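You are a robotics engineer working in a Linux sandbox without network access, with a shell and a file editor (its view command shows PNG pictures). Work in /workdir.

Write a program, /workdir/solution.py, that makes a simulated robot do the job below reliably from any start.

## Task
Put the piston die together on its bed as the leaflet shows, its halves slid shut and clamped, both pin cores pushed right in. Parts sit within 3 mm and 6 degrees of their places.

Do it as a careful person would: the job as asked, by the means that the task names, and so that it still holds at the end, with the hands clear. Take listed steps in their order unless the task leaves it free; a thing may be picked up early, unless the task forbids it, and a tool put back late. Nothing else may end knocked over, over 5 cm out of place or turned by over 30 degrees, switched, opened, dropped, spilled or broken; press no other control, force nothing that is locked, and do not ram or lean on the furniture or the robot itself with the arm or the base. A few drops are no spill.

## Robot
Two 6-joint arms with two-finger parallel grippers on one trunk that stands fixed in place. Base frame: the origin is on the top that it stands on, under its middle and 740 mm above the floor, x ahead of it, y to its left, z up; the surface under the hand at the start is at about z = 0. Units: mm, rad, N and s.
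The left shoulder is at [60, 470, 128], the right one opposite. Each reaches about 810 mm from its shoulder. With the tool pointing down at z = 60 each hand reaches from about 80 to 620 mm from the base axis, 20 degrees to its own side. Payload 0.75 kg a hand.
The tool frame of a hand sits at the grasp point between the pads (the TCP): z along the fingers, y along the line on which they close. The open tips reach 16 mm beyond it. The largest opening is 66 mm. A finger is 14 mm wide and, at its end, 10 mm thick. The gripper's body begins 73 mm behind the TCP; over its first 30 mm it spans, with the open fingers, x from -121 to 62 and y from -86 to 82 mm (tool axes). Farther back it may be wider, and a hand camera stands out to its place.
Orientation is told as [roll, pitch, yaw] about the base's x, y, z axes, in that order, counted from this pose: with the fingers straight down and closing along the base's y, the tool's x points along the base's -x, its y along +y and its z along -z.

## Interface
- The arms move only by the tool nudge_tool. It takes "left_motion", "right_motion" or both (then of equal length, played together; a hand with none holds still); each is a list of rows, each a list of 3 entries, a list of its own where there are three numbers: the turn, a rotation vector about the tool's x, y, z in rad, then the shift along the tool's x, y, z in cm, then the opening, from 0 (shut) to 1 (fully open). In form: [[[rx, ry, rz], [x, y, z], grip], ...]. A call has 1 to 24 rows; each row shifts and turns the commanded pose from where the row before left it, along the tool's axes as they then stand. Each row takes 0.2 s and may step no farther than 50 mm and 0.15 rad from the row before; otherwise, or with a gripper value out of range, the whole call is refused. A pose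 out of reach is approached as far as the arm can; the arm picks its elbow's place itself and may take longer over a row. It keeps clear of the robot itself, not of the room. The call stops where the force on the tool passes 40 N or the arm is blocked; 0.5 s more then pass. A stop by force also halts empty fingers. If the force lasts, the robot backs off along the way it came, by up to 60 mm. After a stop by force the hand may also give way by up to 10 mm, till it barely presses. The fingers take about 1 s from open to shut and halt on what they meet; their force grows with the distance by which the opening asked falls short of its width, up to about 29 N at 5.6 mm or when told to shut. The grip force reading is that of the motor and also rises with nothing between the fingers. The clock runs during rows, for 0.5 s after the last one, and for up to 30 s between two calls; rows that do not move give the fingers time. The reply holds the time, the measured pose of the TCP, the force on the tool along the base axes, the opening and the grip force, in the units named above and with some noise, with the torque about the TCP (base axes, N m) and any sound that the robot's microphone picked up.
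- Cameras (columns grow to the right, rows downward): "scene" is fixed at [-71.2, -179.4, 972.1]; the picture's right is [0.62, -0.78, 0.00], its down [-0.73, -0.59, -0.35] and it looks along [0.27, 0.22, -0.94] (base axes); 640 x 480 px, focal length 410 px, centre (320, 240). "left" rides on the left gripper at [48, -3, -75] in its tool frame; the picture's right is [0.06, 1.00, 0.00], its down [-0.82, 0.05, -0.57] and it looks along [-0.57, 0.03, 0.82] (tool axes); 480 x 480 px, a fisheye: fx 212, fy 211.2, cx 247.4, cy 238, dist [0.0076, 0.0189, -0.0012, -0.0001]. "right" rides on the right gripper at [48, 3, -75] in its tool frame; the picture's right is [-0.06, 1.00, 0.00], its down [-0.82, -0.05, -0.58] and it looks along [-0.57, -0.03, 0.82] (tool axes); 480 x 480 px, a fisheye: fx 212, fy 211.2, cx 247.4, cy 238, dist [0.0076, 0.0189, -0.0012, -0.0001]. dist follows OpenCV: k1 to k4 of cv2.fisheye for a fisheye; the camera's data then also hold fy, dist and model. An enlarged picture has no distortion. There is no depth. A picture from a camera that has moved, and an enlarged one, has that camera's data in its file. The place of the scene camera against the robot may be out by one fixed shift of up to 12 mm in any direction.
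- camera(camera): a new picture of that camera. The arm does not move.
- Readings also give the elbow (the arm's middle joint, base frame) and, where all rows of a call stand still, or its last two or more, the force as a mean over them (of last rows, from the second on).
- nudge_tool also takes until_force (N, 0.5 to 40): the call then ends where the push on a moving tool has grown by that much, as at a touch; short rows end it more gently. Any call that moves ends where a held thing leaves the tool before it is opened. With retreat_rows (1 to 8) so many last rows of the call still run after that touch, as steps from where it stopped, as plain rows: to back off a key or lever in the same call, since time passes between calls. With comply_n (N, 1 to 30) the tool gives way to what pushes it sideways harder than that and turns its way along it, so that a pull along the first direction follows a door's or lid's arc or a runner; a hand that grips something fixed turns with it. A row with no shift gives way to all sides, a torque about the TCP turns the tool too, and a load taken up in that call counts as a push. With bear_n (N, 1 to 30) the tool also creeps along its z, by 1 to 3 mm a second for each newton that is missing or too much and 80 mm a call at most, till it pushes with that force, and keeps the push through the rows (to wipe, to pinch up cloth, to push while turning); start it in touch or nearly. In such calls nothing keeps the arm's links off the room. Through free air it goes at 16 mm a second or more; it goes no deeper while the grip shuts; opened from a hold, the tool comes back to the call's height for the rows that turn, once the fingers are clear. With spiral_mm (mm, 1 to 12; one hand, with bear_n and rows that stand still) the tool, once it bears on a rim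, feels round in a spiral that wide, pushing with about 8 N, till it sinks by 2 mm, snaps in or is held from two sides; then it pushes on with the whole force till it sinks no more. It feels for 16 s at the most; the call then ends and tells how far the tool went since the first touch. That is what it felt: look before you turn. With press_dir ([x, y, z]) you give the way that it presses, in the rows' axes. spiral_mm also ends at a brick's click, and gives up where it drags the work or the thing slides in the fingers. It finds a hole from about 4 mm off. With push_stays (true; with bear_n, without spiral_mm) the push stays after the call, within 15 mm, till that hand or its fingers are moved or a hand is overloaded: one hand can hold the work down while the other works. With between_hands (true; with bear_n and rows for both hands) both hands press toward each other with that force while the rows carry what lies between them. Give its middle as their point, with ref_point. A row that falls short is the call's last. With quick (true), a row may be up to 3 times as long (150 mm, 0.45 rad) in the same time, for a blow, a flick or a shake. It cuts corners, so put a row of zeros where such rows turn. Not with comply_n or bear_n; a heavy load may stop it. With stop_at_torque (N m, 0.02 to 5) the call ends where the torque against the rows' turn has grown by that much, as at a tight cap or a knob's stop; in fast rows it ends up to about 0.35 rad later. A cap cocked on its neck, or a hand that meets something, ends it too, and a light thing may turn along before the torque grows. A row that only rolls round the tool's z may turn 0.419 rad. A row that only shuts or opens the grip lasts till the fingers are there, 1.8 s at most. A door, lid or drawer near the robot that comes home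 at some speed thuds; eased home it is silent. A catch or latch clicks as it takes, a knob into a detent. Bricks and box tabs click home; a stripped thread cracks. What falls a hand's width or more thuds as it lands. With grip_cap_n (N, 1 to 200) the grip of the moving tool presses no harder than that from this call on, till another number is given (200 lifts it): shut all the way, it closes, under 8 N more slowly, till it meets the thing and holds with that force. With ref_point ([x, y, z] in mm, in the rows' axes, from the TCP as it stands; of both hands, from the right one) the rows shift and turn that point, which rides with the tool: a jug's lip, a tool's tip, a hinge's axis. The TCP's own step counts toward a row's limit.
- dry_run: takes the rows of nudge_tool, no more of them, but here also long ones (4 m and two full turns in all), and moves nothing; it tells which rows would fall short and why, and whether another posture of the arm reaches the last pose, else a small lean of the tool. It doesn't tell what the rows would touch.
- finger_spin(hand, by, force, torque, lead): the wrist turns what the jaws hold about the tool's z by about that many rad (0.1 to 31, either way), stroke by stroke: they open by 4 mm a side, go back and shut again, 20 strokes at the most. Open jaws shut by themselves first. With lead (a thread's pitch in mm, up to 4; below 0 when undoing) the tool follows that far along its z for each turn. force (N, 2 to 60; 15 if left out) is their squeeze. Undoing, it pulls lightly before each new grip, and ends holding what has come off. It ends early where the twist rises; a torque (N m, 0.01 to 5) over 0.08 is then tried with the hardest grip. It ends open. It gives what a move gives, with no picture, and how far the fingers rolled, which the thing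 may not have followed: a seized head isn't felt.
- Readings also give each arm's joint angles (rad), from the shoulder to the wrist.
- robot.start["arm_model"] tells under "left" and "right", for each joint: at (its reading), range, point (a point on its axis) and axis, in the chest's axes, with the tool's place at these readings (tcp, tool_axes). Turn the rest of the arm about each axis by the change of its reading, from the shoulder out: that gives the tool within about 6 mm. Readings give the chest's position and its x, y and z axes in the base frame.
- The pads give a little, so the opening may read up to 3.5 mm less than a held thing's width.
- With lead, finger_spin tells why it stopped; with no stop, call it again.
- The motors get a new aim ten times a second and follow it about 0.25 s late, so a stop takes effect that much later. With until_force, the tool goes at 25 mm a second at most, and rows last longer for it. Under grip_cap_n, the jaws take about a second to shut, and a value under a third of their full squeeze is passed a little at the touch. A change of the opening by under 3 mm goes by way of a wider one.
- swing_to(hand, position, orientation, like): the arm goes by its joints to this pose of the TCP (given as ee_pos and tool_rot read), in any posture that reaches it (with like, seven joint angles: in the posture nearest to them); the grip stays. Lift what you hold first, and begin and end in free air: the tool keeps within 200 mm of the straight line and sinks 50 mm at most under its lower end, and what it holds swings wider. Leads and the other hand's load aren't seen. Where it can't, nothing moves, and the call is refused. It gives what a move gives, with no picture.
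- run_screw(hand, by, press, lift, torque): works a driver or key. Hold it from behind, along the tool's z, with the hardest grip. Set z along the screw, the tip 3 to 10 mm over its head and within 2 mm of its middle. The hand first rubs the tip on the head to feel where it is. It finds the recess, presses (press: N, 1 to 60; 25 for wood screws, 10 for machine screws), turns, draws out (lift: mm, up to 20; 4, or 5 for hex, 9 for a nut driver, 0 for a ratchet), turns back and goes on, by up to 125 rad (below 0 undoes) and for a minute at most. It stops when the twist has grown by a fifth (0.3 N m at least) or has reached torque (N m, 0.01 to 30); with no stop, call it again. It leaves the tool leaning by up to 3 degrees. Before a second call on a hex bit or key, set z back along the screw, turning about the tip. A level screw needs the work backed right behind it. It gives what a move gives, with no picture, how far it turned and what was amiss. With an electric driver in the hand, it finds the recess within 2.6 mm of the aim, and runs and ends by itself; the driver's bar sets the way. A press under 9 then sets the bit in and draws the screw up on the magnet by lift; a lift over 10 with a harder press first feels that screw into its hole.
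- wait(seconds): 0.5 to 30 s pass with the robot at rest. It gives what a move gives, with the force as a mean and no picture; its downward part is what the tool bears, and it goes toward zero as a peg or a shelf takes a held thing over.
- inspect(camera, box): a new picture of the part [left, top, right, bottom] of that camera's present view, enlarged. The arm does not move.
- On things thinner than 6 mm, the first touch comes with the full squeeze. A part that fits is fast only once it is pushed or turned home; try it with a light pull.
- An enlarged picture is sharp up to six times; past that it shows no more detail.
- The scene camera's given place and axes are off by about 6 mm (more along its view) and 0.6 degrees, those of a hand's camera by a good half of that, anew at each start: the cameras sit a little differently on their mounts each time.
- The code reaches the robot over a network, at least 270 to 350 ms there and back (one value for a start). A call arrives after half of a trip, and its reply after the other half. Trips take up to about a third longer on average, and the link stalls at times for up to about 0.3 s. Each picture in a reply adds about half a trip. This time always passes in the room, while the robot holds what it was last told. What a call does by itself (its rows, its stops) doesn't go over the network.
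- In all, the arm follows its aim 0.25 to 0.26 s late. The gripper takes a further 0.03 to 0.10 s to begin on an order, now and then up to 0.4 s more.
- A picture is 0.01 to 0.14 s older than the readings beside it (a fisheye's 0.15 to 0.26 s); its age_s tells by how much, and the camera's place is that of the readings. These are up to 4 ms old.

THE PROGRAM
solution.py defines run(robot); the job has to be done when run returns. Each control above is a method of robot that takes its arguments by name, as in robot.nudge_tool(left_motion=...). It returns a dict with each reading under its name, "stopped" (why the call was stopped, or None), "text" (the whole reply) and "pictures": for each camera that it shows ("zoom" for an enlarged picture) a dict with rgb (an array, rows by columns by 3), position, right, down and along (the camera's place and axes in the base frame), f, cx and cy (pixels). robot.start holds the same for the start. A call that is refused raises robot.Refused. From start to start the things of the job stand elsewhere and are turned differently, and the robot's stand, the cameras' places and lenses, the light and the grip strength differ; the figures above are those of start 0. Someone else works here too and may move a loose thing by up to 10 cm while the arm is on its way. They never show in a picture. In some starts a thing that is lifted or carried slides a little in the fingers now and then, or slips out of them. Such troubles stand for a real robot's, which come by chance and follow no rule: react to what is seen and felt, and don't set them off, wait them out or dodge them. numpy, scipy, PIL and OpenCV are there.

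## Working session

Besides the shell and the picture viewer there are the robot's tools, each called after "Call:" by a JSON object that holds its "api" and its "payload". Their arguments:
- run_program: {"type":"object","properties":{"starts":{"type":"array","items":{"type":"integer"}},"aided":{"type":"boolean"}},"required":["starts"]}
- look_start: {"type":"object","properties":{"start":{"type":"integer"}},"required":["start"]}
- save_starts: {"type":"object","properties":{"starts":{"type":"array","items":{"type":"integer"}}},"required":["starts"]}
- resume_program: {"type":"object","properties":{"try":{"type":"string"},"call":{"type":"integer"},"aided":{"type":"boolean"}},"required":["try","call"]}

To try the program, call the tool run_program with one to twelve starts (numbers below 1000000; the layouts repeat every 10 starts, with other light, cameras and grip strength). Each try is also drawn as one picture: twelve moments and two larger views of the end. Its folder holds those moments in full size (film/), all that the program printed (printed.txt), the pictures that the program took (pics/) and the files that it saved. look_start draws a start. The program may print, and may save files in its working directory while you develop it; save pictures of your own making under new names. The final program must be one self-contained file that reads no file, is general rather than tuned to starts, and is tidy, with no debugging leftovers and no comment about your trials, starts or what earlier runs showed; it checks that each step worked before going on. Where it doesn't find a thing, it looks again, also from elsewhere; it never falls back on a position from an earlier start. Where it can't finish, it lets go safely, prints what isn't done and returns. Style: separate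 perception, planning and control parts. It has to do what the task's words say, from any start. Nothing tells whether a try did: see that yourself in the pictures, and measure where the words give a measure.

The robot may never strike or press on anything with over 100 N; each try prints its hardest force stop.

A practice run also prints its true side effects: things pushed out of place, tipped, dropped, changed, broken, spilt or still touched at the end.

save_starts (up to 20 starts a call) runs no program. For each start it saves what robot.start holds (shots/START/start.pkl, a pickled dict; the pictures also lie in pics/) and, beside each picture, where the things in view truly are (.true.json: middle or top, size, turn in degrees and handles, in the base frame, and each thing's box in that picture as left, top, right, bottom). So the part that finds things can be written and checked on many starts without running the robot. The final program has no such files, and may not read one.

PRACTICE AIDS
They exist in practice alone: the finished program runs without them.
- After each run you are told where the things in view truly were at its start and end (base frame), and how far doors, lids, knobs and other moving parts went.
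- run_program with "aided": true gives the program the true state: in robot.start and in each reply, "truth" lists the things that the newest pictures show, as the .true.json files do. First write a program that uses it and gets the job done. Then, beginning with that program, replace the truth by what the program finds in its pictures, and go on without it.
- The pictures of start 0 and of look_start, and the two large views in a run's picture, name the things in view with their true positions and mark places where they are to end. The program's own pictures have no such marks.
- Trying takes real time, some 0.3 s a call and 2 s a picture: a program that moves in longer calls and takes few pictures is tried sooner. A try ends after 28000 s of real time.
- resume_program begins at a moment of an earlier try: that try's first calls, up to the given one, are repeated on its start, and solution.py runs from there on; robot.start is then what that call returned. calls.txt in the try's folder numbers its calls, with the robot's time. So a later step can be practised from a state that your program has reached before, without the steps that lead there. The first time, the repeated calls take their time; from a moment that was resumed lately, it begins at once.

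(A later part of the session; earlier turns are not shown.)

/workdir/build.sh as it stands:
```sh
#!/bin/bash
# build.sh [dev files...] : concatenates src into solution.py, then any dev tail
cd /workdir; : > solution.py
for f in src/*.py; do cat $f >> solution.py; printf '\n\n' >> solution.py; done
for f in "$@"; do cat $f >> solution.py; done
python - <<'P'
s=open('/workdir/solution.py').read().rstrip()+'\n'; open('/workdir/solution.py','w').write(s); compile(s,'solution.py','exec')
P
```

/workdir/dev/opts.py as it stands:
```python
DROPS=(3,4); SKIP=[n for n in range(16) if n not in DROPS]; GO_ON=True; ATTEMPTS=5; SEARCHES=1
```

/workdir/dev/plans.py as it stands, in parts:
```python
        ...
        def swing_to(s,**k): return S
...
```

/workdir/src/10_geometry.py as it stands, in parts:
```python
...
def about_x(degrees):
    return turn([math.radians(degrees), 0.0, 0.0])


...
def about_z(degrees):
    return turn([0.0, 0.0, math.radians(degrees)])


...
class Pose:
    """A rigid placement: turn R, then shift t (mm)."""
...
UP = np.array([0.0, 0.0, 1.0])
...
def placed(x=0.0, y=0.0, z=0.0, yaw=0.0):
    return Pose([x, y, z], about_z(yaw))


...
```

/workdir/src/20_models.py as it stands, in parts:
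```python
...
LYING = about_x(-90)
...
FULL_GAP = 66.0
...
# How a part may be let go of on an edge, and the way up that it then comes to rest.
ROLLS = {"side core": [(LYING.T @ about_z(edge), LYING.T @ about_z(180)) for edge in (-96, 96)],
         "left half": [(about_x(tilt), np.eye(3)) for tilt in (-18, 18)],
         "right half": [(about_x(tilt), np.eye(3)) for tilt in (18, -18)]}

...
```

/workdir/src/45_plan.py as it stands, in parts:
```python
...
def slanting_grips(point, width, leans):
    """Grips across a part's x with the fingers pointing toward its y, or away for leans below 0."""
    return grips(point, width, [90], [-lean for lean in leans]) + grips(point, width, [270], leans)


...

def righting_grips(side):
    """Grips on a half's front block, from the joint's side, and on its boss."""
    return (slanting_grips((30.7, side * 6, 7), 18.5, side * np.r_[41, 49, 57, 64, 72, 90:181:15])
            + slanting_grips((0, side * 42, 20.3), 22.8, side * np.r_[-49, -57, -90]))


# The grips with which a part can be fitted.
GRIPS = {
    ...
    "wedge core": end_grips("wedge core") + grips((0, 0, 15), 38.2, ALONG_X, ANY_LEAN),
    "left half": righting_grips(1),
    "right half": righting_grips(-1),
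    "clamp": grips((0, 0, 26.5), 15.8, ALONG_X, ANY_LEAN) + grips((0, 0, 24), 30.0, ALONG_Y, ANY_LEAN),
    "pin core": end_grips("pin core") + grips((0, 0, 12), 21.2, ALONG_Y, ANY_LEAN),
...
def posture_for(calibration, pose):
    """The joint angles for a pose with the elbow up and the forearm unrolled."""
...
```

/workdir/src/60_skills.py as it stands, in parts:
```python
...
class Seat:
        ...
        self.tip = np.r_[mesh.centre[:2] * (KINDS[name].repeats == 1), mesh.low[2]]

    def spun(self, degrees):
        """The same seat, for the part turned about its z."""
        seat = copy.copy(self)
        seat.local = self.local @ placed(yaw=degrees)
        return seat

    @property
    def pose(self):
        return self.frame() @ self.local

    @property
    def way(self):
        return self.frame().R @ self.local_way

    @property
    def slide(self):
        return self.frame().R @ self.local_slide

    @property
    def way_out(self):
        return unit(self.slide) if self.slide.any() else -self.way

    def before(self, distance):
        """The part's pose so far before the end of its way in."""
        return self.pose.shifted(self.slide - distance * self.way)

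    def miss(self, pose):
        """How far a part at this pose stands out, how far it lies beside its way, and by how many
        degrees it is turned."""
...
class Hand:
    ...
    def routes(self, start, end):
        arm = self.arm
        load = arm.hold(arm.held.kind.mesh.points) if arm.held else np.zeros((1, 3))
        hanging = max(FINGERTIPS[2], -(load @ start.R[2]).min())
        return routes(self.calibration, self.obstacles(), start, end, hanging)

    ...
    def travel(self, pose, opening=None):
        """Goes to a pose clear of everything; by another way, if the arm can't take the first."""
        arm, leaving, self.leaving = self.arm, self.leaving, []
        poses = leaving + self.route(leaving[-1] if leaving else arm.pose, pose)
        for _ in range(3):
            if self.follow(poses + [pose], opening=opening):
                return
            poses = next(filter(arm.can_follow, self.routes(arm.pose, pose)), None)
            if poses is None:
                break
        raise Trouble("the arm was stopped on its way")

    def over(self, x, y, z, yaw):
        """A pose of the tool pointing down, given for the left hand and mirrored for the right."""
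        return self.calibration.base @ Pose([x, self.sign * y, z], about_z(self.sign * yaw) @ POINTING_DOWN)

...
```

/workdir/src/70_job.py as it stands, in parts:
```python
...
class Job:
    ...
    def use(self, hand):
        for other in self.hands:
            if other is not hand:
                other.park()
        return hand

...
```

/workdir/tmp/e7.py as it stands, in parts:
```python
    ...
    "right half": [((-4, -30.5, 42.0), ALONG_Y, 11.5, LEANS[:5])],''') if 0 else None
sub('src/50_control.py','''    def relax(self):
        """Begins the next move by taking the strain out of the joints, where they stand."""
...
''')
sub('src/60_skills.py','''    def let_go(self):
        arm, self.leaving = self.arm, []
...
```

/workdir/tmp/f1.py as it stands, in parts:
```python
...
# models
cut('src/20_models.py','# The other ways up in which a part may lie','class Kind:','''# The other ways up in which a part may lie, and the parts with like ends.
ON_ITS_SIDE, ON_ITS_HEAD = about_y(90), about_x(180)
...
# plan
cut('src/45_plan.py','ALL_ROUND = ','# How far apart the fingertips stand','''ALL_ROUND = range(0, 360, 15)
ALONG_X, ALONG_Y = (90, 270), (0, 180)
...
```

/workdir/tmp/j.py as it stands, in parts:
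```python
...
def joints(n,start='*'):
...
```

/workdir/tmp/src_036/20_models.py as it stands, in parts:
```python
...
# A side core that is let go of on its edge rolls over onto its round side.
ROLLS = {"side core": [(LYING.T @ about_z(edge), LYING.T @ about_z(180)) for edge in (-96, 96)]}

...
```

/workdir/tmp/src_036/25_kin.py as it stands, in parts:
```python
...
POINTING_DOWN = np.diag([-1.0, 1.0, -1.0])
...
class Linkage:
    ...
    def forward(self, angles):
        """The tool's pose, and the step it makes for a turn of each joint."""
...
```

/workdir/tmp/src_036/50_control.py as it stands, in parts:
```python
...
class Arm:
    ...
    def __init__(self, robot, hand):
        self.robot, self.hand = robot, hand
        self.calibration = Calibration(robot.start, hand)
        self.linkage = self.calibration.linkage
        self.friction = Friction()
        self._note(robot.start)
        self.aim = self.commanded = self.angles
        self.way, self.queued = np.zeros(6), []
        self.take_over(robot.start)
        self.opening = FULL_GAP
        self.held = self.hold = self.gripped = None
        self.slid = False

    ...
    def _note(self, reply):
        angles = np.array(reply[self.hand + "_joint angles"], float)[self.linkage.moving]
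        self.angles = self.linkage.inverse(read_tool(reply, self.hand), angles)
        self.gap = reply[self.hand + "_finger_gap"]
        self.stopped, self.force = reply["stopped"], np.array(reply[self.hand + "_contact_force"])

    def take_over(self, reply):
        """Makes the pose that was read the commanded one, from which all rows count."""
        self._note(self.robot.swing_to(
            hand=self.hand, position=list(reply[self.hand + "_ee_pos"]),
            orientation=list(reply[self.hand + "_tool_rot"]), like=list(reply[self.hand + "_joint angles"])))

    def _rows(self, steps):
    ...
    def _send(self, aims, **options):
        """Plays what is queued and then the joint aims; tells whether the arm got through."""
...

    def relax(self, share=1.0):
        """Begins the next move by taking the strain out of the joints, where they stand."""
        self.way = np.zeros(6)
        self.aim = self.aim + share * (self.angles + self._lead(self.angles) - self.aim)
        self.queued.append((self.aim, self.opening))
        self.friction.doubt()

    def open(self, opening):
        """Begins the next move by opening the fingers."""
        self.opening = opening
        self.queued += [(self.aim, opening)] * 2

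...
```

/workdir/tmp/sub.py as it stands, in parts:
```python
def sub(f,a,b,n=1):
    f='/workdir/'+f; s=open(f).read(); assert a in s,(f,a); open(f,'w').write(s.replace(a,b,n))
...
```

```bash
cd /workdir; sed -n 20,61p runs/039_start79/trace.txt | cut -c1-220; python - <<'P'
import pickle,numpy as np
np.set_printoptions(precision=3,suppress=True,linewidth=170)
it=pickle.load(open('runs/039_start79/log.pkl','rb'))
print(np.array(it[0][2]['arm_model']['left']['range']))
for i in range(100,125):
    if i>=len(it): break
    n,k,r=it[i]
    print(i,n,len(k.get('left_motion',[])),r.get('left_joint angles'),r.get('left_ee_pos'),r.get('left_tool_rot'), r.get('text','')[:150].replace('\n',' | ') if n=='dry_run' else '')
P
```

```text
  [63] !! stopped in row 12 (left hand): the held thing left the tool; the commanded pose is now the measured one None left joints allow a turn about the tool's z of: [5.76, -0.175] | stopped in row 12 (left hand): the h
left half: the left half slipped out of the fingers
  [68] glimpsed left half [177.7  115.74  50.63] 107.48 -15.35
  [72] found left half [178.02 115.68  50.37] 107.12 -15.10
  [75] grasp left 3.81 18.50 18.81 15.00 [198.  151.1  44.   90. ]
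  [80] at grasp [-0.15  0.79 -1.03]
  [82] held True slip [-4.29 -0.81  0.95] [-1.33  7.52 -0.96] 16.3
  [83] !! stopped in row 7 (left hand): the held thing left the tool; the commanded pose is now the measured one None left joints allow a turn about the tool's z of: [3.142, -2.793] | stopped in row 7 (left hand): the he
left half: the left half slipped out of the fingers
  [87] glimpsed left half [180.1  115.3   50.01] 105.68 -13.55
  [91] found left half [180.53 115.56  50.51] 106.80 -12.87
  [92] grasp left 9.55 18.50 46.79 46.00 [198.   146.69  11.14  18.  ]
  [99] at grasp [ 0.08 -0.88  0.07]
  [106] held True slip [0.72 0.93 1.54] [ 7.67 20.5   0.68] 16.7
  [108] held True slip [-0.14  0.03  1.57] [-1.48 28.84  0.71] 16.2
  [108] line 4.31 [ -5.14 -12.08   0.  ] 32.25
  [109] !! None None left hand out of reach, approached as far as the arm can: row 1 (row 1: joint 5 at its end (1 is at the shoulder); short by 5.0 mm and 0.087 rad) | left joints allow a turn about the tool's z of: [5.
left half: the left half met something on its way
  [110] !! None None left hand out of reach, approached as far as the arm can: row 1 (row 1: joint 5 at its end (1 is at the shoulder); short by 36.0 mm and 0.0 rad) | left joints allow a turn about the tool's z of: [5.7
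  [116] !! None None left hand out of reach, approached as far as the arm can: row 1 (row 1: joint 5 at its end (1 is at the shoulder); short by 3.0 mm and 0.035 rad) | left joints allow a turn about the tool's z of: [5.
  [117] !! None None left hand out of reach, approached as far as the arm can: row 1 (row 1: joint 5 at its end (1 is at the shoulder); short by 8.0 mm and 0.017 rad) | left joints allow a turn about the tool's z of: [5.
== 4 right half at call 117 t=454 wall=867 cpu=256
  [118] !! None None left hand out of reach, approached as far as the arm can: row 1 (row 1: joint 5 at its end (1 is at the shoulder); short by 32.0 mm and 0.0 rad) | left joints allow a turn about the tool's z of: [5.7
right half: the arm was stopped on its way
  [124] !! None None left hand out of reach, approached as far as the arm can: row 1 (row 1: joint 5 at its end (1 is at the shoulder); short by 8.0 mm and 0.017 rad) | left joints allow a turn about the tool's z of: [5.
  [125] !! None None left hand out of reach, approached as far as the arm can: row 1 (row 1: joint 5 at its end (1 is at the shoulder); short by 30.0 mm and 0.0 rad) | left joints allow a turn about the tool's z of: [5.7
right half: the arm was stopped on its way
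  [131] !! None None left hand out of reach, approached as far as the arm can: row 1 (row 1: joint 5 at its end (1 is at the shoulder); short by 8.0 mm and 0.017 rad) | left joints allow a turn about the tool's z of: [5.
  [132] !! None None left hand out of reach, approached as far as the arm can: row 1 (row 1: joint 5 at its end (1 is at the shoulder); short by 31.0 mm and 0.0 rad) | left joints allow a turn about the tool's z of: [5.7
right half: the arm was stopped on its way
  [138] !! None None left hand out of reach, approached as far as the arm can: row 1 (row 1: joint 5 at its end (1 is at the shoulder); short by 8.0 mm and 0.017 rad) | left joints allow a turn about the tool's z of: [5.
  [139] !! None None left hand out of reach, approached as far as the arm can: row 1 (row 1: joint 5 at its end (1 is at the shoulder); short by 37.0 mm and 0.0 rad) | left joints allow a turn about the tool's z of: [5.7
right half: the arm was stopped on its way
  [145] !! None None left hand out of reach, approached as far as the arm can: row 1 (row 1: joint 5 at its end (1 is at the shoulder); short by 8.0 mm and 0.017 rad) | left joints allow a turn about the tool's z of: [5.
  [146] !! None None left hand out of reach, approached as far as the arm can: row 1 (row 1: joint 5 at its end (1 is at the shoulder); short by 35.0 mm and 0.0 rad) | left joints allow a turn about the tool's z of: [5.7
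right half: the arm was stopped on its way
  [152] !! None None left hand out of reach, approached as far as the arm can: row 1 (row 1: joint 5 at its end (1 is at the shoulder); short by 7.0 mm and 0.017 rad) | left joints allow a turn about the tool's z of: [5.
  [153] !! None None left hand out of reach, approached as far as the arm can: row 1 (row 1: joint 5 at its end (1 is at the shoulder); short by 31.0 mm and 0.0 rad) | left joints allow a turn about the tool's z of: [5.7
parking: the arm was stopped on its way
  [159] !! None None left hand out of reach, approached as far as the arm can: row 1 (row 1: joint 5 at its end (1 is at the shoulder); short by 8.0 mm and 0.017 rad) | left joints allow a turn about the tool's z of: [5.
The die is put together.
end 484.6 910.3257927894592 {'swing_to': 1.2, 'nudge_tool': 128.7, 'camera': 31.8, 'dry_run': 101.8, 'inspect': 23.1}
[[-3.054  3.054]
 [-1.815  1.222]
 [ 0.     0.   ]
 [ 0.035  3.107]
 [-3.054  3.054]
 [-1.833  2.199]
 [-3.054  3.054]]
100 nudge_tool 2 [1.216, -0.086, 0.0, 2.562, -2.424, 0.18, -1.028] [207.6, 139.6, 57.7] [-0.412, 0.715, 1.503] 
101 inspect 0 None None None 
102 nudge_tool 24 [1.34, -0.101, 0.0, 2.114, -0.45, 0.894, -1.035] [206.9, 141.8, 123.7] [0.372, 0.251, -2.571] 
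103 nudge_tool 24 [1.257, 0.419, 0.0, 1.443, -0.264, 1.82, 2.002] [220.1, 140.5, 127.2] [0.407, -0.455, 0.644] 
104 nudge_tool 15 [1.223, 0.67, 0.0, 1.386, -0.222, 1.827, 2.798] [224.6, 140.7, 43.2] [0.057, -0.771, 1.523] 
105 camera 0 None None None 
106 inspect 0 None None None 
107 nudge_tool 7 [1.208, 0.922, 0.0, 1.115, -0.267, 2.183, 2.806] [231.6, 140.0, 37.8] [0.136, -1.103, 1.539] 
108 inspect 0 None None None 
109 nudge_tool 8 [1.208, 0.922, 0.0, 1.115, -0.271, 2.183, 2.805] [231.9, 140.0, 37.9] [0.134, -1.105, 1.538] 
110 nudge_tool 24 [1.208, 0.922, 0.0, 1.115, -0.271, 2.183, 2.805] [231.9, 140.0, 38.0] [0.132, -1.105, 1.539] 
111 dry_run 23 None None None left hand would fall short: row 1, 2, 3, 4 (row 1: joint 5 at its end (1 is at the shoulder); short by 21.0 mm and 0.0 rad; another posture of the arm
112 dry_run 24 None None None left hand would fall short: row 1, 2, 3, 4, 5 (row 1: joint 5 at its end (1 is at the shoulder); short by 45.0 mm and 0.0 rad; another posture of the 
113 dry_run 17 None None None left hand would fall short: row 1, 2, 3 (row 1: joint 5 at its end (1 is at the shoulder); short by 45.0 mm and 0.0 rad; another posture of the arm re
114 dry_run 18 None None None left hand would fall short: row 1, 2, 3, 4 (row 1: joint 5 at its end (1 is at the shoulder); short by 45.0 mm and 0.0 rad; another posture of the arm
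115 dry_run 18 None None None left hand would fall short: row 1, 2, 3, 4 (row 1: joint 5 at its end (1 is at the shoulder); short by 45.0 mm and 0.0 rad; another posture of the arm
116 nudge_tool 6 [1.21, 0.922, 0.0, 1.115, -0.276, 2.185, 2.808] [232.0, 140.1, 38.3] [0.115, -1.11, 1.552] 
117 nudge_tool 12 [1.21, 0.922, 0.0, 1.117, -0.278, 2.185, 2.81] [231.9, 140.2, 38.4] [0.113, -1.11, 1.553] 
118 nudge_tool 24 [1.21, 0.915, 0.0, 1.133, -0.283, 2.185, 2.8] [232.1, 143.8, 39.8] [0.131, -1.123, 1.532] 
119 dry_run 24 None None None left hand would fall short: row 1, 2, 3 (row 1: joint 5 at its end (1 is at the shoulder); short by 10.0 mm and 0.0 rad; another posture of the arm re
120 dry_run 15 None None None left hand would fall short: row 1, 2, 3 (row 1: joint 5 at its end (1 is at the shoulder); short by 10.0 mm and 0.0 rad; another posture of the arm re
121 dry_run 15 None None None left hand would fall short: row 1, 2 (row 1: joint 5 at its end (1 is at the shoulder); short by 31.0 mm and 0.0 rad; another posture of the arm reach
122 dry_run 16 None None None left hand would fall short: row 1, 2, 3, 4 (row 1: joint 5 at its end (1 is at the shoulder); short by 31.0 mm and 0.0 rad; another posture of the arm
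123 dry_run 18 None None None left hand would fall short: row 1, 2, 3 (row 1: joint 5 at its end (1 is at the shoulder); short by 10.0 mm and 0.0 rad; another posture of the arm re
124 nudge_tool 9 [1.206, 0.915, 0.0, 1.136, -0.283, 2.187, 2.8] [232.6, 144.6, 40.1] [0.134, -1.124, 1.531] 
```

```bash
cd /workdir; cp -r src tmp/src_039; cat tmp/sub.py; cd tmp; cat > e12.py <<'P'
from sub import *
sub('45_plan.py','''def righting_grips(side):
    """Grips on a half's front block, from the joint's side, and on its boss."""
    return (slanting_grips((30.7, side * 6, 7), 18.5, side * np.r_[41, 49, 57, 64, 72, 90:181:15])
            + slanting_grips((0, side * 42, 20.3), 22.8, side * np.r_[-49, -57, -90]))


''','')
sub('45_plan.py','''    "left half": righting_grips(1),
    "right half": righting_grips(-1),
''','')
sub('20_models.py','''ROLLS = {"side core": [(LYING.T @ about_z(edge), LYING.T @ about_z(180)) for edge in (-96, 96)],
         "left half": [(about_x(tilt), np.eye(3)) for tilt in (-18, 18)],
         "right half": [(about_x(tilt), np.eye(3)) for tilt in (18, -18)]}''',
'''ROLLS = {"side core": [(LYING.T @ about_z(edge), LYING.T @ about_z(180)) for edge in (-96, 96)]}''')
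sub('50_control.py','''        self._note(robot.start)
        self.aim = self.commanded = self.angles
        self.way, self.queued = np.zeros(6), []
        self.take_over(robot.start)
''','''        self._note(robot.start)
        self.swing(self.angles)
''')
sub('50_control.py','''    def take_over(self, reply):
        """Makes the pose that was read the commanded one, from which all rows count."""
        self._note(self.robot.swing_to(
            hand=self.hand, position=list(reply[self.hand + "_ee_pos"]),
            orientation=list(reply[self.hand + "_tool_rot"]), like=list(reply[self.hand + "_joint angles"])))
''','''    def swing(self, angles):
        """Goes to a posture by the joints. Its pose is then the commanded one, from which all rows count."""
        tool, like = self.linkage.forward(angles)[0], np.zeros(7)
        like[self.linkage.moving] = angles
        self._note(self.robot.swing_to(
            hand=self.hand, position=tool.t.tolist(), like=like.tolist(),
            orientation=Rotation.from_matrix(tool.R @ POINTING_DOWN).as_euler("xyz").tolist()))
        self.aim = self.commanded = self.angles if self.stopped else angles
        self.way, self.queued = np.zeros(6), []
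''')
sub('50_control.py','''    def relax(self, share=1.0):''','''    @property
    def cramped(self):
        return np.abs(self.linkage.range - self.angles[:, None]).min() < 0.05

    def unwind(self, height, yaw):
        """Frees an arm that has run a joint to its end: lifts the tool with the wrist stiff,
        and then swings into the usual posture."""
        aims = [np.clip(self.angles, *(self.linkage.range + [0.05, -0.05]).T)]
        for _ in range(int((height - self.pose.t[2]) / 25)):
            slopes = self.linkage.forward(aims[-1])[1][:3, :3]
            aims.append(aims[-1] + np.r_[np.linalg.lstsq(slopes, 25 * UP, rcond=0.05)[0], 0, 0, 0])
        self._send(aims + aims[-1:] * self.SETTLING_ROWS)
        self.swing(posture_for(self.calibration, Pose(self.pose.t, about_z(yaw) @ POINTING_DOWN)))

    def relax(self, share=1.0):''')
sub('60_skills.py','''            poses = next(filter(arm.can_follow, self.routes(arm.pose, pose)), None)
''','''            if arm.cramped:
                arm.unwind(220, -45 * self.sign)
            poses = next(filter(arm.can_follow, self.routes(arm.pose, pose)), None)
''')
P
python e12.py; cd ..; grep -n "take_over" -r src dev | head
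cat > dev/exp5.py <<'P'


def run(robot):
    np.set_printoptions(precision=3,suppress=True,linewidth=170)
    job=Job(robot); r,l=job.hands
    class B: pose=placed(210,0,0)
    job.bench.bed.pose=job.bench.bed.pose or placed(210,0,0)
    for hand,case in ((r,'roll'),(l,'pitch'),(l,'forearm'),(r,'pitch')):
        job.use(hand); arm=hand.arm
        hand.travel(hand.over(230,170,170,-30),FULL_GAP)
        a=arm.angles.copy(); b=a.copy()
        if case=='roll': b[5]=3.2
        if case=='pitch': b[4]=2.35
        if case=='forearm': b[3]=3.2; b[4]=-1.2; b[1]-=0.2
        ok=arm._send([a+(b-a)*s for s in np.linspace(0.03,1,34)])
        print(case,ok,arm.angles,arm.cramped,arm.pose.t)
        try:
            hand.travel(hand.over(250,120,150,-60),FULL_GAP); print(' ->',arm.angles,arm.pose.t,arm.pose.tilt)
            if case!='pitch':
                continue
            ok=arm._send([a+(b-a)*s for s in np.linspace(0.03,1,34)]); print(' again',ok,arm.angles,arm.cramped,arm.pose.t)
            arm.unwind(220,-45*hand.sign); print(' unwound',arm.angles,arm.pose.t,arm.pose.tilt)
            hand.travel(hand.over(250,120,150,-60),FULL_GAP); print(' ->',arm.angles,arm.pose.t,arm.pose.tilt)
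        except (Trouble,robot.Refused) as e: print('trouble',e)
P
sed -n 1,60p src/40_eye.py
```

```text
def sub(f,a,b,n=1):
    f='/workdir/'+f; s=open(f).read(); assert a in s,(f,a); open(f,'w').write(s.replace(a,b,n))
def cut(f,a,b,new):
    f='/workdir/'+f; s=open(f).read(); i=s.index(a); j=s.index(b,i) if b else len(s); open(f,'w').write(s[:i]+new+s[j:])
src/50_control.py:54:        self.take_over(robot.start)
src/50_control.py:69:    def take_over(self, reply):
# =============================================================================================
# Perception: the camera on a hand
# =============================================================================================

# How far a held thing may have moved in the fingers, along and about the tool's axes.
GRIPPED = (0.3, 0.3, 0.5, 0.7, 1.2, 0.7)
CLOSED_ON = (1.5, 1.5, 0.4, 2.0, 2.0, 4.0)
SLIPPED = (1.5, 0.6, 4.0, 2.0, 8.0, 2.0)


class Bench:
    """What is known of the things on the table."""

    def __init__(self):
        self.bed, self.leaflet = Thing("bed"), None
        self.things = [self.bed]

    def add(self, name):
        self.things.append(Thing(name))
        return self.things[-1]

    def known(self, *but):
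        return [thing for thing in self.things if thing.pose is not None and thing not in but]

    def missing(self):
        return [thing for thing in self.things if thing.pose is None or thing.doubted]

    def scenery(self, *but):
        card = [Body(KINDS["leaflet"].mesh, Placement(self.leaflet), False)] if self.leaflet else []
        return card + [thing.body(False) for thing in self.known(*but) if not thing.doubted]

    def _likeliest(self, thing, views, poses, spread, lying=False):
        """The merit and the fitted pose of the best of some guesses; no merit, if none holds.
        A thing that is `lying` about must be on top of the others."""
        others, mesh, best = self.scenery(thing), thing.kind.whole, (0.0, None)
        for pose in poses:
            body = Body(mesh, Placement(pose, spread))
            edges, colour = judge(views, mesh, body.placement, others)
            if edges > 0.62 and colour > 0.45 and edges + colour > best[0] and not (lying and (
                    buried(body.pose(thing.kind.points[::4]), others) or views[0].sees_through(body, others))):
                best = (edges + colour, body.pose)
            if best[0] > 1.5:
                break
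        return best

    def find(self, thing, views):
        """Seeks a thing that stands on the table. A rack brings its parts with it."""
        kind = thing.kind
        merit, pose = self._likeliest(
            thing, views, candidates(views, kind, turns_of(kind), self.scenery(thing)), GUESSED)
        if merit:
            thing.put(pose, FOUND, STANDING if thing.loose else FIXED)
            for name, seat in SEATS.get(thing.name, []):
                self.add(name).put(thing.pose @ seat, (2.0, 2.0, 0.4, 0.7, 0.7, 2.0), SEATED)
        return merit > 0

    def find_again(self, thing, views, places):
        """Seeks a part at some likely places, and any way up on the table, the bed and the die."""
        kind, known = thing.kind, self.scenery(thing)
        floors = [0.0] + [BED_TOP, BED_TOP + HALF_HEIGHT] * thing.fallenTraceback (most recent call last):
  File "/workdir/tmp/e12.py", line 2, in <module>
    sub('45_plan.py','''def righting_grips(side):
    ~~~^^^^^^^^^^^^^^^^^^^^^^^^^^^^^^^^^^^^^^^^^^
        """Grips on a half's front block, from the joint's side, and on its boss."""
        ^^^^^^^^^^^^^^^^^^^^^^^^^^^^^^^^^^^^^^^^^^^^^^^^^^^^^^^^^^^^^^^^^^^^^^^^^^^^
    ...<3 lines>...
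    
    
    ''','')
    ^^^^^^^
  File "/workdir/tmp/sub.py", line 2, in sub
    f='/workdir/'+f; s=open(f).read(); assert a in s,(f,a); open(f,'w').write(s.replace(a,b,n))
                       ~~~~^^^
FileNotFoundError: [Errno 2] No such file or directory: '/workdir/45_plan.py'
```

```bash
cd /workdir/tmp; sed -i "s/sub('\([0-9]\)/sub('src\/\1/" e12.py; python e12.py; cd ..; sed -i 's/job.bench.bed.pose=job.bench.bed.pose or placed(210,0,0)/job.bench.bed.put(placed(210,0,0),FOUND,FIXED)/' dev/exp5.py; ./build.sh dev/exp5.py; sed -n 60,220p src/40_eye.py
```

```text
        floors = [0.0] + [BED_TOP, BED_TOP + HALF_HEIGHT] * thing.fallen
        found = [(*self._likeliest(thing, views, places, (2.0, 2.0, 1.0, 2.0, 2.0, 3.0)), FOUND, SEATED)]
        guesses = [candidates(views, kind, turns_of(kind, rest), known, floor, 3)
                   for floor in floors for rest in kind.rests]
        found += [(*self._likeliest(thing, views, poses, GUESSED, True), FOUND, STANDING) for poses in guesses]
        if thing.fallen and max(one[0] for one in found) < 1.4:
            found += [(*self._likeliest(thing, views, poses, FREE, True), FREE, SEATED) for poses in guesses]
        merit, *estimate = max(found, key=lambda one: one[0])
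        if merit > 1.25:
            thing.put(*estimate)
        return merit > 1.25


def gripper_bodies(placement, tool, gap, matched=False):
    """The gripper's bodies, where the tool has this pose within the placement."""
    sides = [tool @ side @ Pose([0, gap / 2, 0]) for side in (Pose(), MIRROR)]
    return ([Body(FINGER, placement, matched, side) for side in sides]
            + [Body(KNUCKLE, placement, False, side) for side in sides]
            + [Body(PALM, placement, False, tool)])


class Eye:
    """Keeps an arm's calibration, the things' places and the held thing's pose up to date."""

    def __init__(self, robot, bench, arm):
        self.robot, self.bench, self.arm, self.calibration = robot, bench, arm, arm.calibration
        self.lens, self.last = Picture(robot.start["pictures"][arm.hand]), None
        self.finger_pictures = []
        self.measure_fingers(self.lens)

    def snap(self, focus=None, size=170):
        """A new view: the whole picture, or the part round a point enlarged."""
        arm = self.arm
        if focus is None:
            data = self.robot.camera(camera=arm.hand)["pictures"][arm.hand]
        else:
            pixel = self.lens.project(self.calibration.camera(arm.angles).pose.inverse(focus))
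            corner = np.clip(pixel - size / 2, 60, 420 - size).astype(int)
            box = np.r_[corner, corner + size].tolist()
            data = self.robot.inspect(camera=arm.hand, box=box)["pictures"]["zoom"]
        picture = Picture(data, self.lens.table, focus is None)
        if focus is None:
            self.lens = picture
        camera, tool = self.calibration.camera(arm.angles), self.calibration.camera_in_tool.inverse
        riders = gripper_bodies(camera, tool, arm.gap)
        if arm.held:
            riders.append(Body(arm.held.kind.mesh, camera, False, tool @ arm.hold))
        self.last = View(picture, camera, riders)
        return self.last

    def locate(self, view, widen=1.0):
        """Fits the camera and the known things to a view. Tells whether that worked."""
        things = self.bench.known()
        bodies = [thing.body(not thing.doubted) for thing in things]
        spread = np.sqrt(np.diag(np.linalg.inv(view.camera.information)))
        reach = widen * 3 * view.picture.focal[0] * (spread[:3].max() / 200 + spread[3:].max())
        aim_camera(view, bodies, int(np.clip(reach, 8, 60)))
        points, = fit([view.with_bodies(bodies)], (8 * widen, 4, 3), 5.0)
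        hit, sought = points.support()
        if hit < 30 or hit < 0.5 * sought:
            view.camera.pose = view.camera.prior
            return False
        self.calibration.learn(self.arm.angles, view.camera)
        for thing, body in zip(things, bodies):
            hit, sought = points.support(body)
            thing.sighted = sought >= 12 and hit >= 0.55 * sought
            if thing.sighted and thing.drift is not None:
                thing.pose, thing.covariance = body.pose, body.placement.covariance
            elif thing.loose and not thing.fitted and sought >= 25 and hit < 0.35 * sought:
                thing.doubted = True
        return True

    def locate_by_bed(self, view):
        """Finds the bed in a view whose camera may be far from where it is thought to be."""
        bed, forecast = self.bench.bed, view.camera.pose
        for apparent in candidates([view], bed.kind, turns_of(bed.kind, span=48), [], count=3):
            placement = Placement(bed.pose or apparent, None if bed.pose else (40, 40, 0.01, 0.01, 0.01, 20))
            view.camera.pose = placement.pose @ apparent.inverse @ forecast
            body = Body(bed.kind.mesh, placement)
            aim_camera(view, [body], 20)
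            hit, sought = fit([view.with_bodies([body])], (16, 12, 8, 5, 3), 4.0)[0].support()
            if hit > 60 and hit > 0.65 * sought:
                bed.pose = body.pose
                view.camera.information = self.calibration.loosen_base(self.arm.angles)
                view.camera.prior = forecast
                fit([view.with_bodies([bed.body()])], (4, 3), 4.0)
                self.calibration.learn(self.arm.angles, view.camera)
                return True
        view.camera.pose = forecast
        return False

    def look(self, focus=None):
        """Takes a picture and learns from it. Gives the view, or None if it couldn't be placed."""
        view = self.snap(focus)
        located = self.calibration.anchored and (self.locate(view) or self.locate(view, 2.5))
        if not located and focus is None:
            located = self.locate_by_bed(view)
        return view if located else None

    def measure(self, thing, poses):
        """Looks closely at a thing just let go of, and fits it from the first of the poses, or from
        another that suits the picture much better. Gives the pose, or None if it isn't there."""
        thing.put(poses[0], SEATED, SEATED)
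        thing.doubted = True
        view, mesh = self.look(thing.centre) or self.last, thing.kind.mesh
        best = (0.3, None)
        for pose in poses:
            placement = Placement(pose, ((0.5, 0.5, 1.0) if pose.tilt < 45 else (0.3, 1.0, 0.1)) + (1.0,) * 3)
            edges, colour = judge([view], mesh, placement, self.bench.scenery(), (6, 3))
            if edges - 0.12 * (pose is not poses[0]) > best[0] and colour > 0.2:
                best = (edges, placement.pose)
            if best[0] > 0.68:
                break
        return best[1]

    def measure_fingers(self, picture):
        """Learns where the empty fingers lie before the camera: first from their bare outline."""
        self.finger_pictures.append((picture, self.arm.gap))
        mount, camera, fits = self.calibration.mount, Placement(Pose()), []
        for first, reaches in ((Pose(), (24, 16, 10, 5)), (self.calibration.fingers, (4,))):
            placement = Placement(Pose(), (4.0, 4.0, 4.0, 0.4, 0.4, 0.4))
            placement.pose = mount.inverse @ first @ mount
            views = [(picture, camera, gripper_bodies(placement, mount.inverse, gap, True))
                     for picture, gap in self.finger_pictures]
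            fit([(picture.without_dark(), *rest) for picture, *rest in views], reaches, 4.0)
            fits.append((sum(points.support()[0] for points in fit(views, (3, 2), 4.0)), placement))
        self.calibration.fingers = mount @ max(fits, key=lambda one: one[0])[1].pose @ mount.inverse

    def _fit_held(self, view, spread, reaches, first=Pose()):
        """Fits the held part to a view. Gives its edges found and sought, and its pose in the tool."""
        arm, camera = self.arm, Placement(view.camera.pose)
        tool = camera.pose @ self.calibration.camera_in_tool.inverse
        placement = Placement(tool @ Pose(PAD), spread, tool.R)
        placement.pose = placement.pose @ first
        body = Body(arm.held.kind.mesh, placement, True, Pose(-PAD) @ arm.gripped)
        others = self.bench.scenery() + gripper_bodies(Placement(tool), Pose(), arm.gap)
        points, = fit([(view.picture, camera, [body] + others)], reaches, 4.0)
        return (*points.support(within=1.6), tool.inverse @ body.pose)

    def see_gripped(self, view):
        """Finds how the fingers have moved the part in closing on it."""
        self.see_held(view, CLOSED_ON)
        self.arm.gripped, self.arm.slid = self.arm.hold, False

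    def see_held(self, view, spread=GRIPPED):
        """Finds how the held part lies in the fingers, and whether it has slid there."""
        arm = self.arm
        hit, sought, hold = self._fit_held(view, spread, (8, 5, 3))
        firsts = [Pose()] if hit > 0.6 * sought else [placed(yaw=-4), placed(yaw=4)] + [
            Pose([0, 0, z], about_y(lean)) for z in (0, 4) for lean in (0, -12, 12)]
        slipped = max((self._fit_held(view, SLIPPED, (16, 10, 6, 3), first) for first in firsts),
                      key=lambda one: one[0] / (one[1] + 20))
        if slipped[0] / (slipped[1] + 20) > max(hit / (sought + 20) + 0.08, 0.42):
            hit, sought, hold = slipped
            arm.gripped, arm.slid = hold, True
        if hit > max(15, 0.4 * sought):
            arm.hold = hold
        else:
            arm.slid = True
```

Call:
{"api": "run_program", "payload": {"starts": [9]}}

```text
start 9: the program ran to its end; ended at 126 s after 36 calls; force stops 0; side effects: none; picture: runs/040_start9/film.png
truly, at the start (base frame, mm): side core middle [275.0, 371.0, 28.0], turned 90.0 degrees; side core middle [275.0, 269.0, 28.0], turned -90.0 degrees; wedge core middle [275.0, 320.0, 28.0], turned -90.0 degrees; left die half middle [181.0, 186.0, 24.0], turned -81.0 degrees; die clamp middle [11.0, 130.0, 17.0], turned -71.0 degrees; pin core middle [170.0, 286.0, 15.0], turned 0.0 degrees; dowel middle [206.0, -385.0, 19.0], turned -90.0 degrees; right die half middle [211.0, -169.0, 24.0], turned -81.0 degrees; die clamp middle [89.0, 276.0, 17.0], turned -67.0 degrees; pin core middle [170.0, -286.0, 15.0], turned 180.0 degrees; dowel middle [254.0, -385.0, 19.0], turned -90.0 degrees; ring insert middle [14.0, 276.0, 5.0], turned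 -119.0 degrees; crown die middle [316.0, -291.0, 12.0], turned -115.0 degrees; feeder sleeve middle [70.0, -37.0, 18.0], turned -101.0 degrees; foam filter middle [75.0, -228.0, 9.0], turned -90.0 degrees; pouring cup middle [11.0, -238.0, 20.0], turned -77.0 degrees
truly, at the end (base frame, mm): side core middle [275.0, 371.0, 28.0], turned 90.0 degrees; side core middle [275.0, 269.0, 28.0], turned -90.0 degrees; wedge core middle [275.0, 320.0, 28.0], turned -90.0 degrees; left die half middle [181.0, 186.0, 24.0], turned -81.0 degrees; die clamp middle [11.0, 130.0, 17.0], turned -71.0 degrees; pin core middle [170.0, 286.0, 15.0], turned 0.0 degrees; dowel middle [206.0, -385.0, 19.0], turned -90.0 degrees; right die half middle [211.0, -169.0, 24.0], turned -81.0 degrees; die clamp middle [89.0, 276.0, 17.0], turned -67.0 degrees; pin core middle [170.0, -286.0, 15.0], turned 180.0 degrees; dowel middle [254.0, -385.0, 19.0], turned -90.0 degrees; ring insert middle [14.0, 276.0, 5.0], turned -119.0 degrees; crown die middle [316.0, -291.0, 12.0], turned -115.0 degrees; feeder sleeve middle [70.0, -37.0, 18.0], turned -101.0 degrees; foam filter middle [75.0, -228.0, 9.0], turned -90.0 degrees; pouring cup middle [11.0, -238.0, 20.0], turned -77.0 degrees
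roll False [ 1.045 -0.031  1.799  0.002  1.387  3.057] True [ 233.573 -177.007  166.991]
 -> [ 1.059  0.143  1.623 -0.     1.362  0.023] [ 253.001 -119.156  154.603] 179.04070746250179
pitch False [1.04  0.005 1.794 0.008 2.185 0.518] True [157.875 290.29  234.776]
 -> [ 1.074  0.178  1.612 -0.009  1.351  0.022] [248.988 120.586 153.412] 179.80422416040048
 again False [1.044 0.008 1.794 0.006 2.188 0.514] True [157.473 289.983 234.572]
 unwound [ 1.057 -0.458  2.035 -0.004  1.588  0.281] [160.152 286.19  227.482] 178.7288311410412
 -> [ 1.068  0.189  1.62  -0.005  1.331  0.033] [251.307 119.899 146.52 ] 179.9164678213893
forearm False [ 1.053 -0.173  1.794  3.054 -1.102  0.541] True [270.844 140.999 244.328]
 -> [ 1.068  0.187  1.614 -0.005  1.341  0.017] [251.007 120.082 148.935] 179.93540689829825
pitch False [ 1.041 -0.038  1.798  0.005  2.187  0.525] True [ 157.02  -297.414  230.144]
 -> [ 1.063  0.145  1.63  -0.003  1.374  0.016] [ 249.829 -122.268  151.359] 179.67027293582422
 again False [ 1.041 -0.029  1.795  0.003  2.187  0.525] True [ 158.212 -296.45   228.744]
 unwound [ 1.038 -0.507  2.057  0.001  1.617  0.255] [ 160.465 -292.806  221.63 ] 178.7566703015546
 -> [ 1.068  0.154  1.637 -0.004  1.354  0.019] [ 249.435 -119.561  145.862] 179.7968986407294
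```

```bash
cd /workdir; echo "SKIP=(); GO_ON=False; DROPS=()" > dev/opts.py; ./build.sh dev/log.py dev/trace.py; df -h /workdir | tail -1; du -sh runs
```

```text
/dev/vda        252G  7.6G   74G  10% /
5.6G	runs
```

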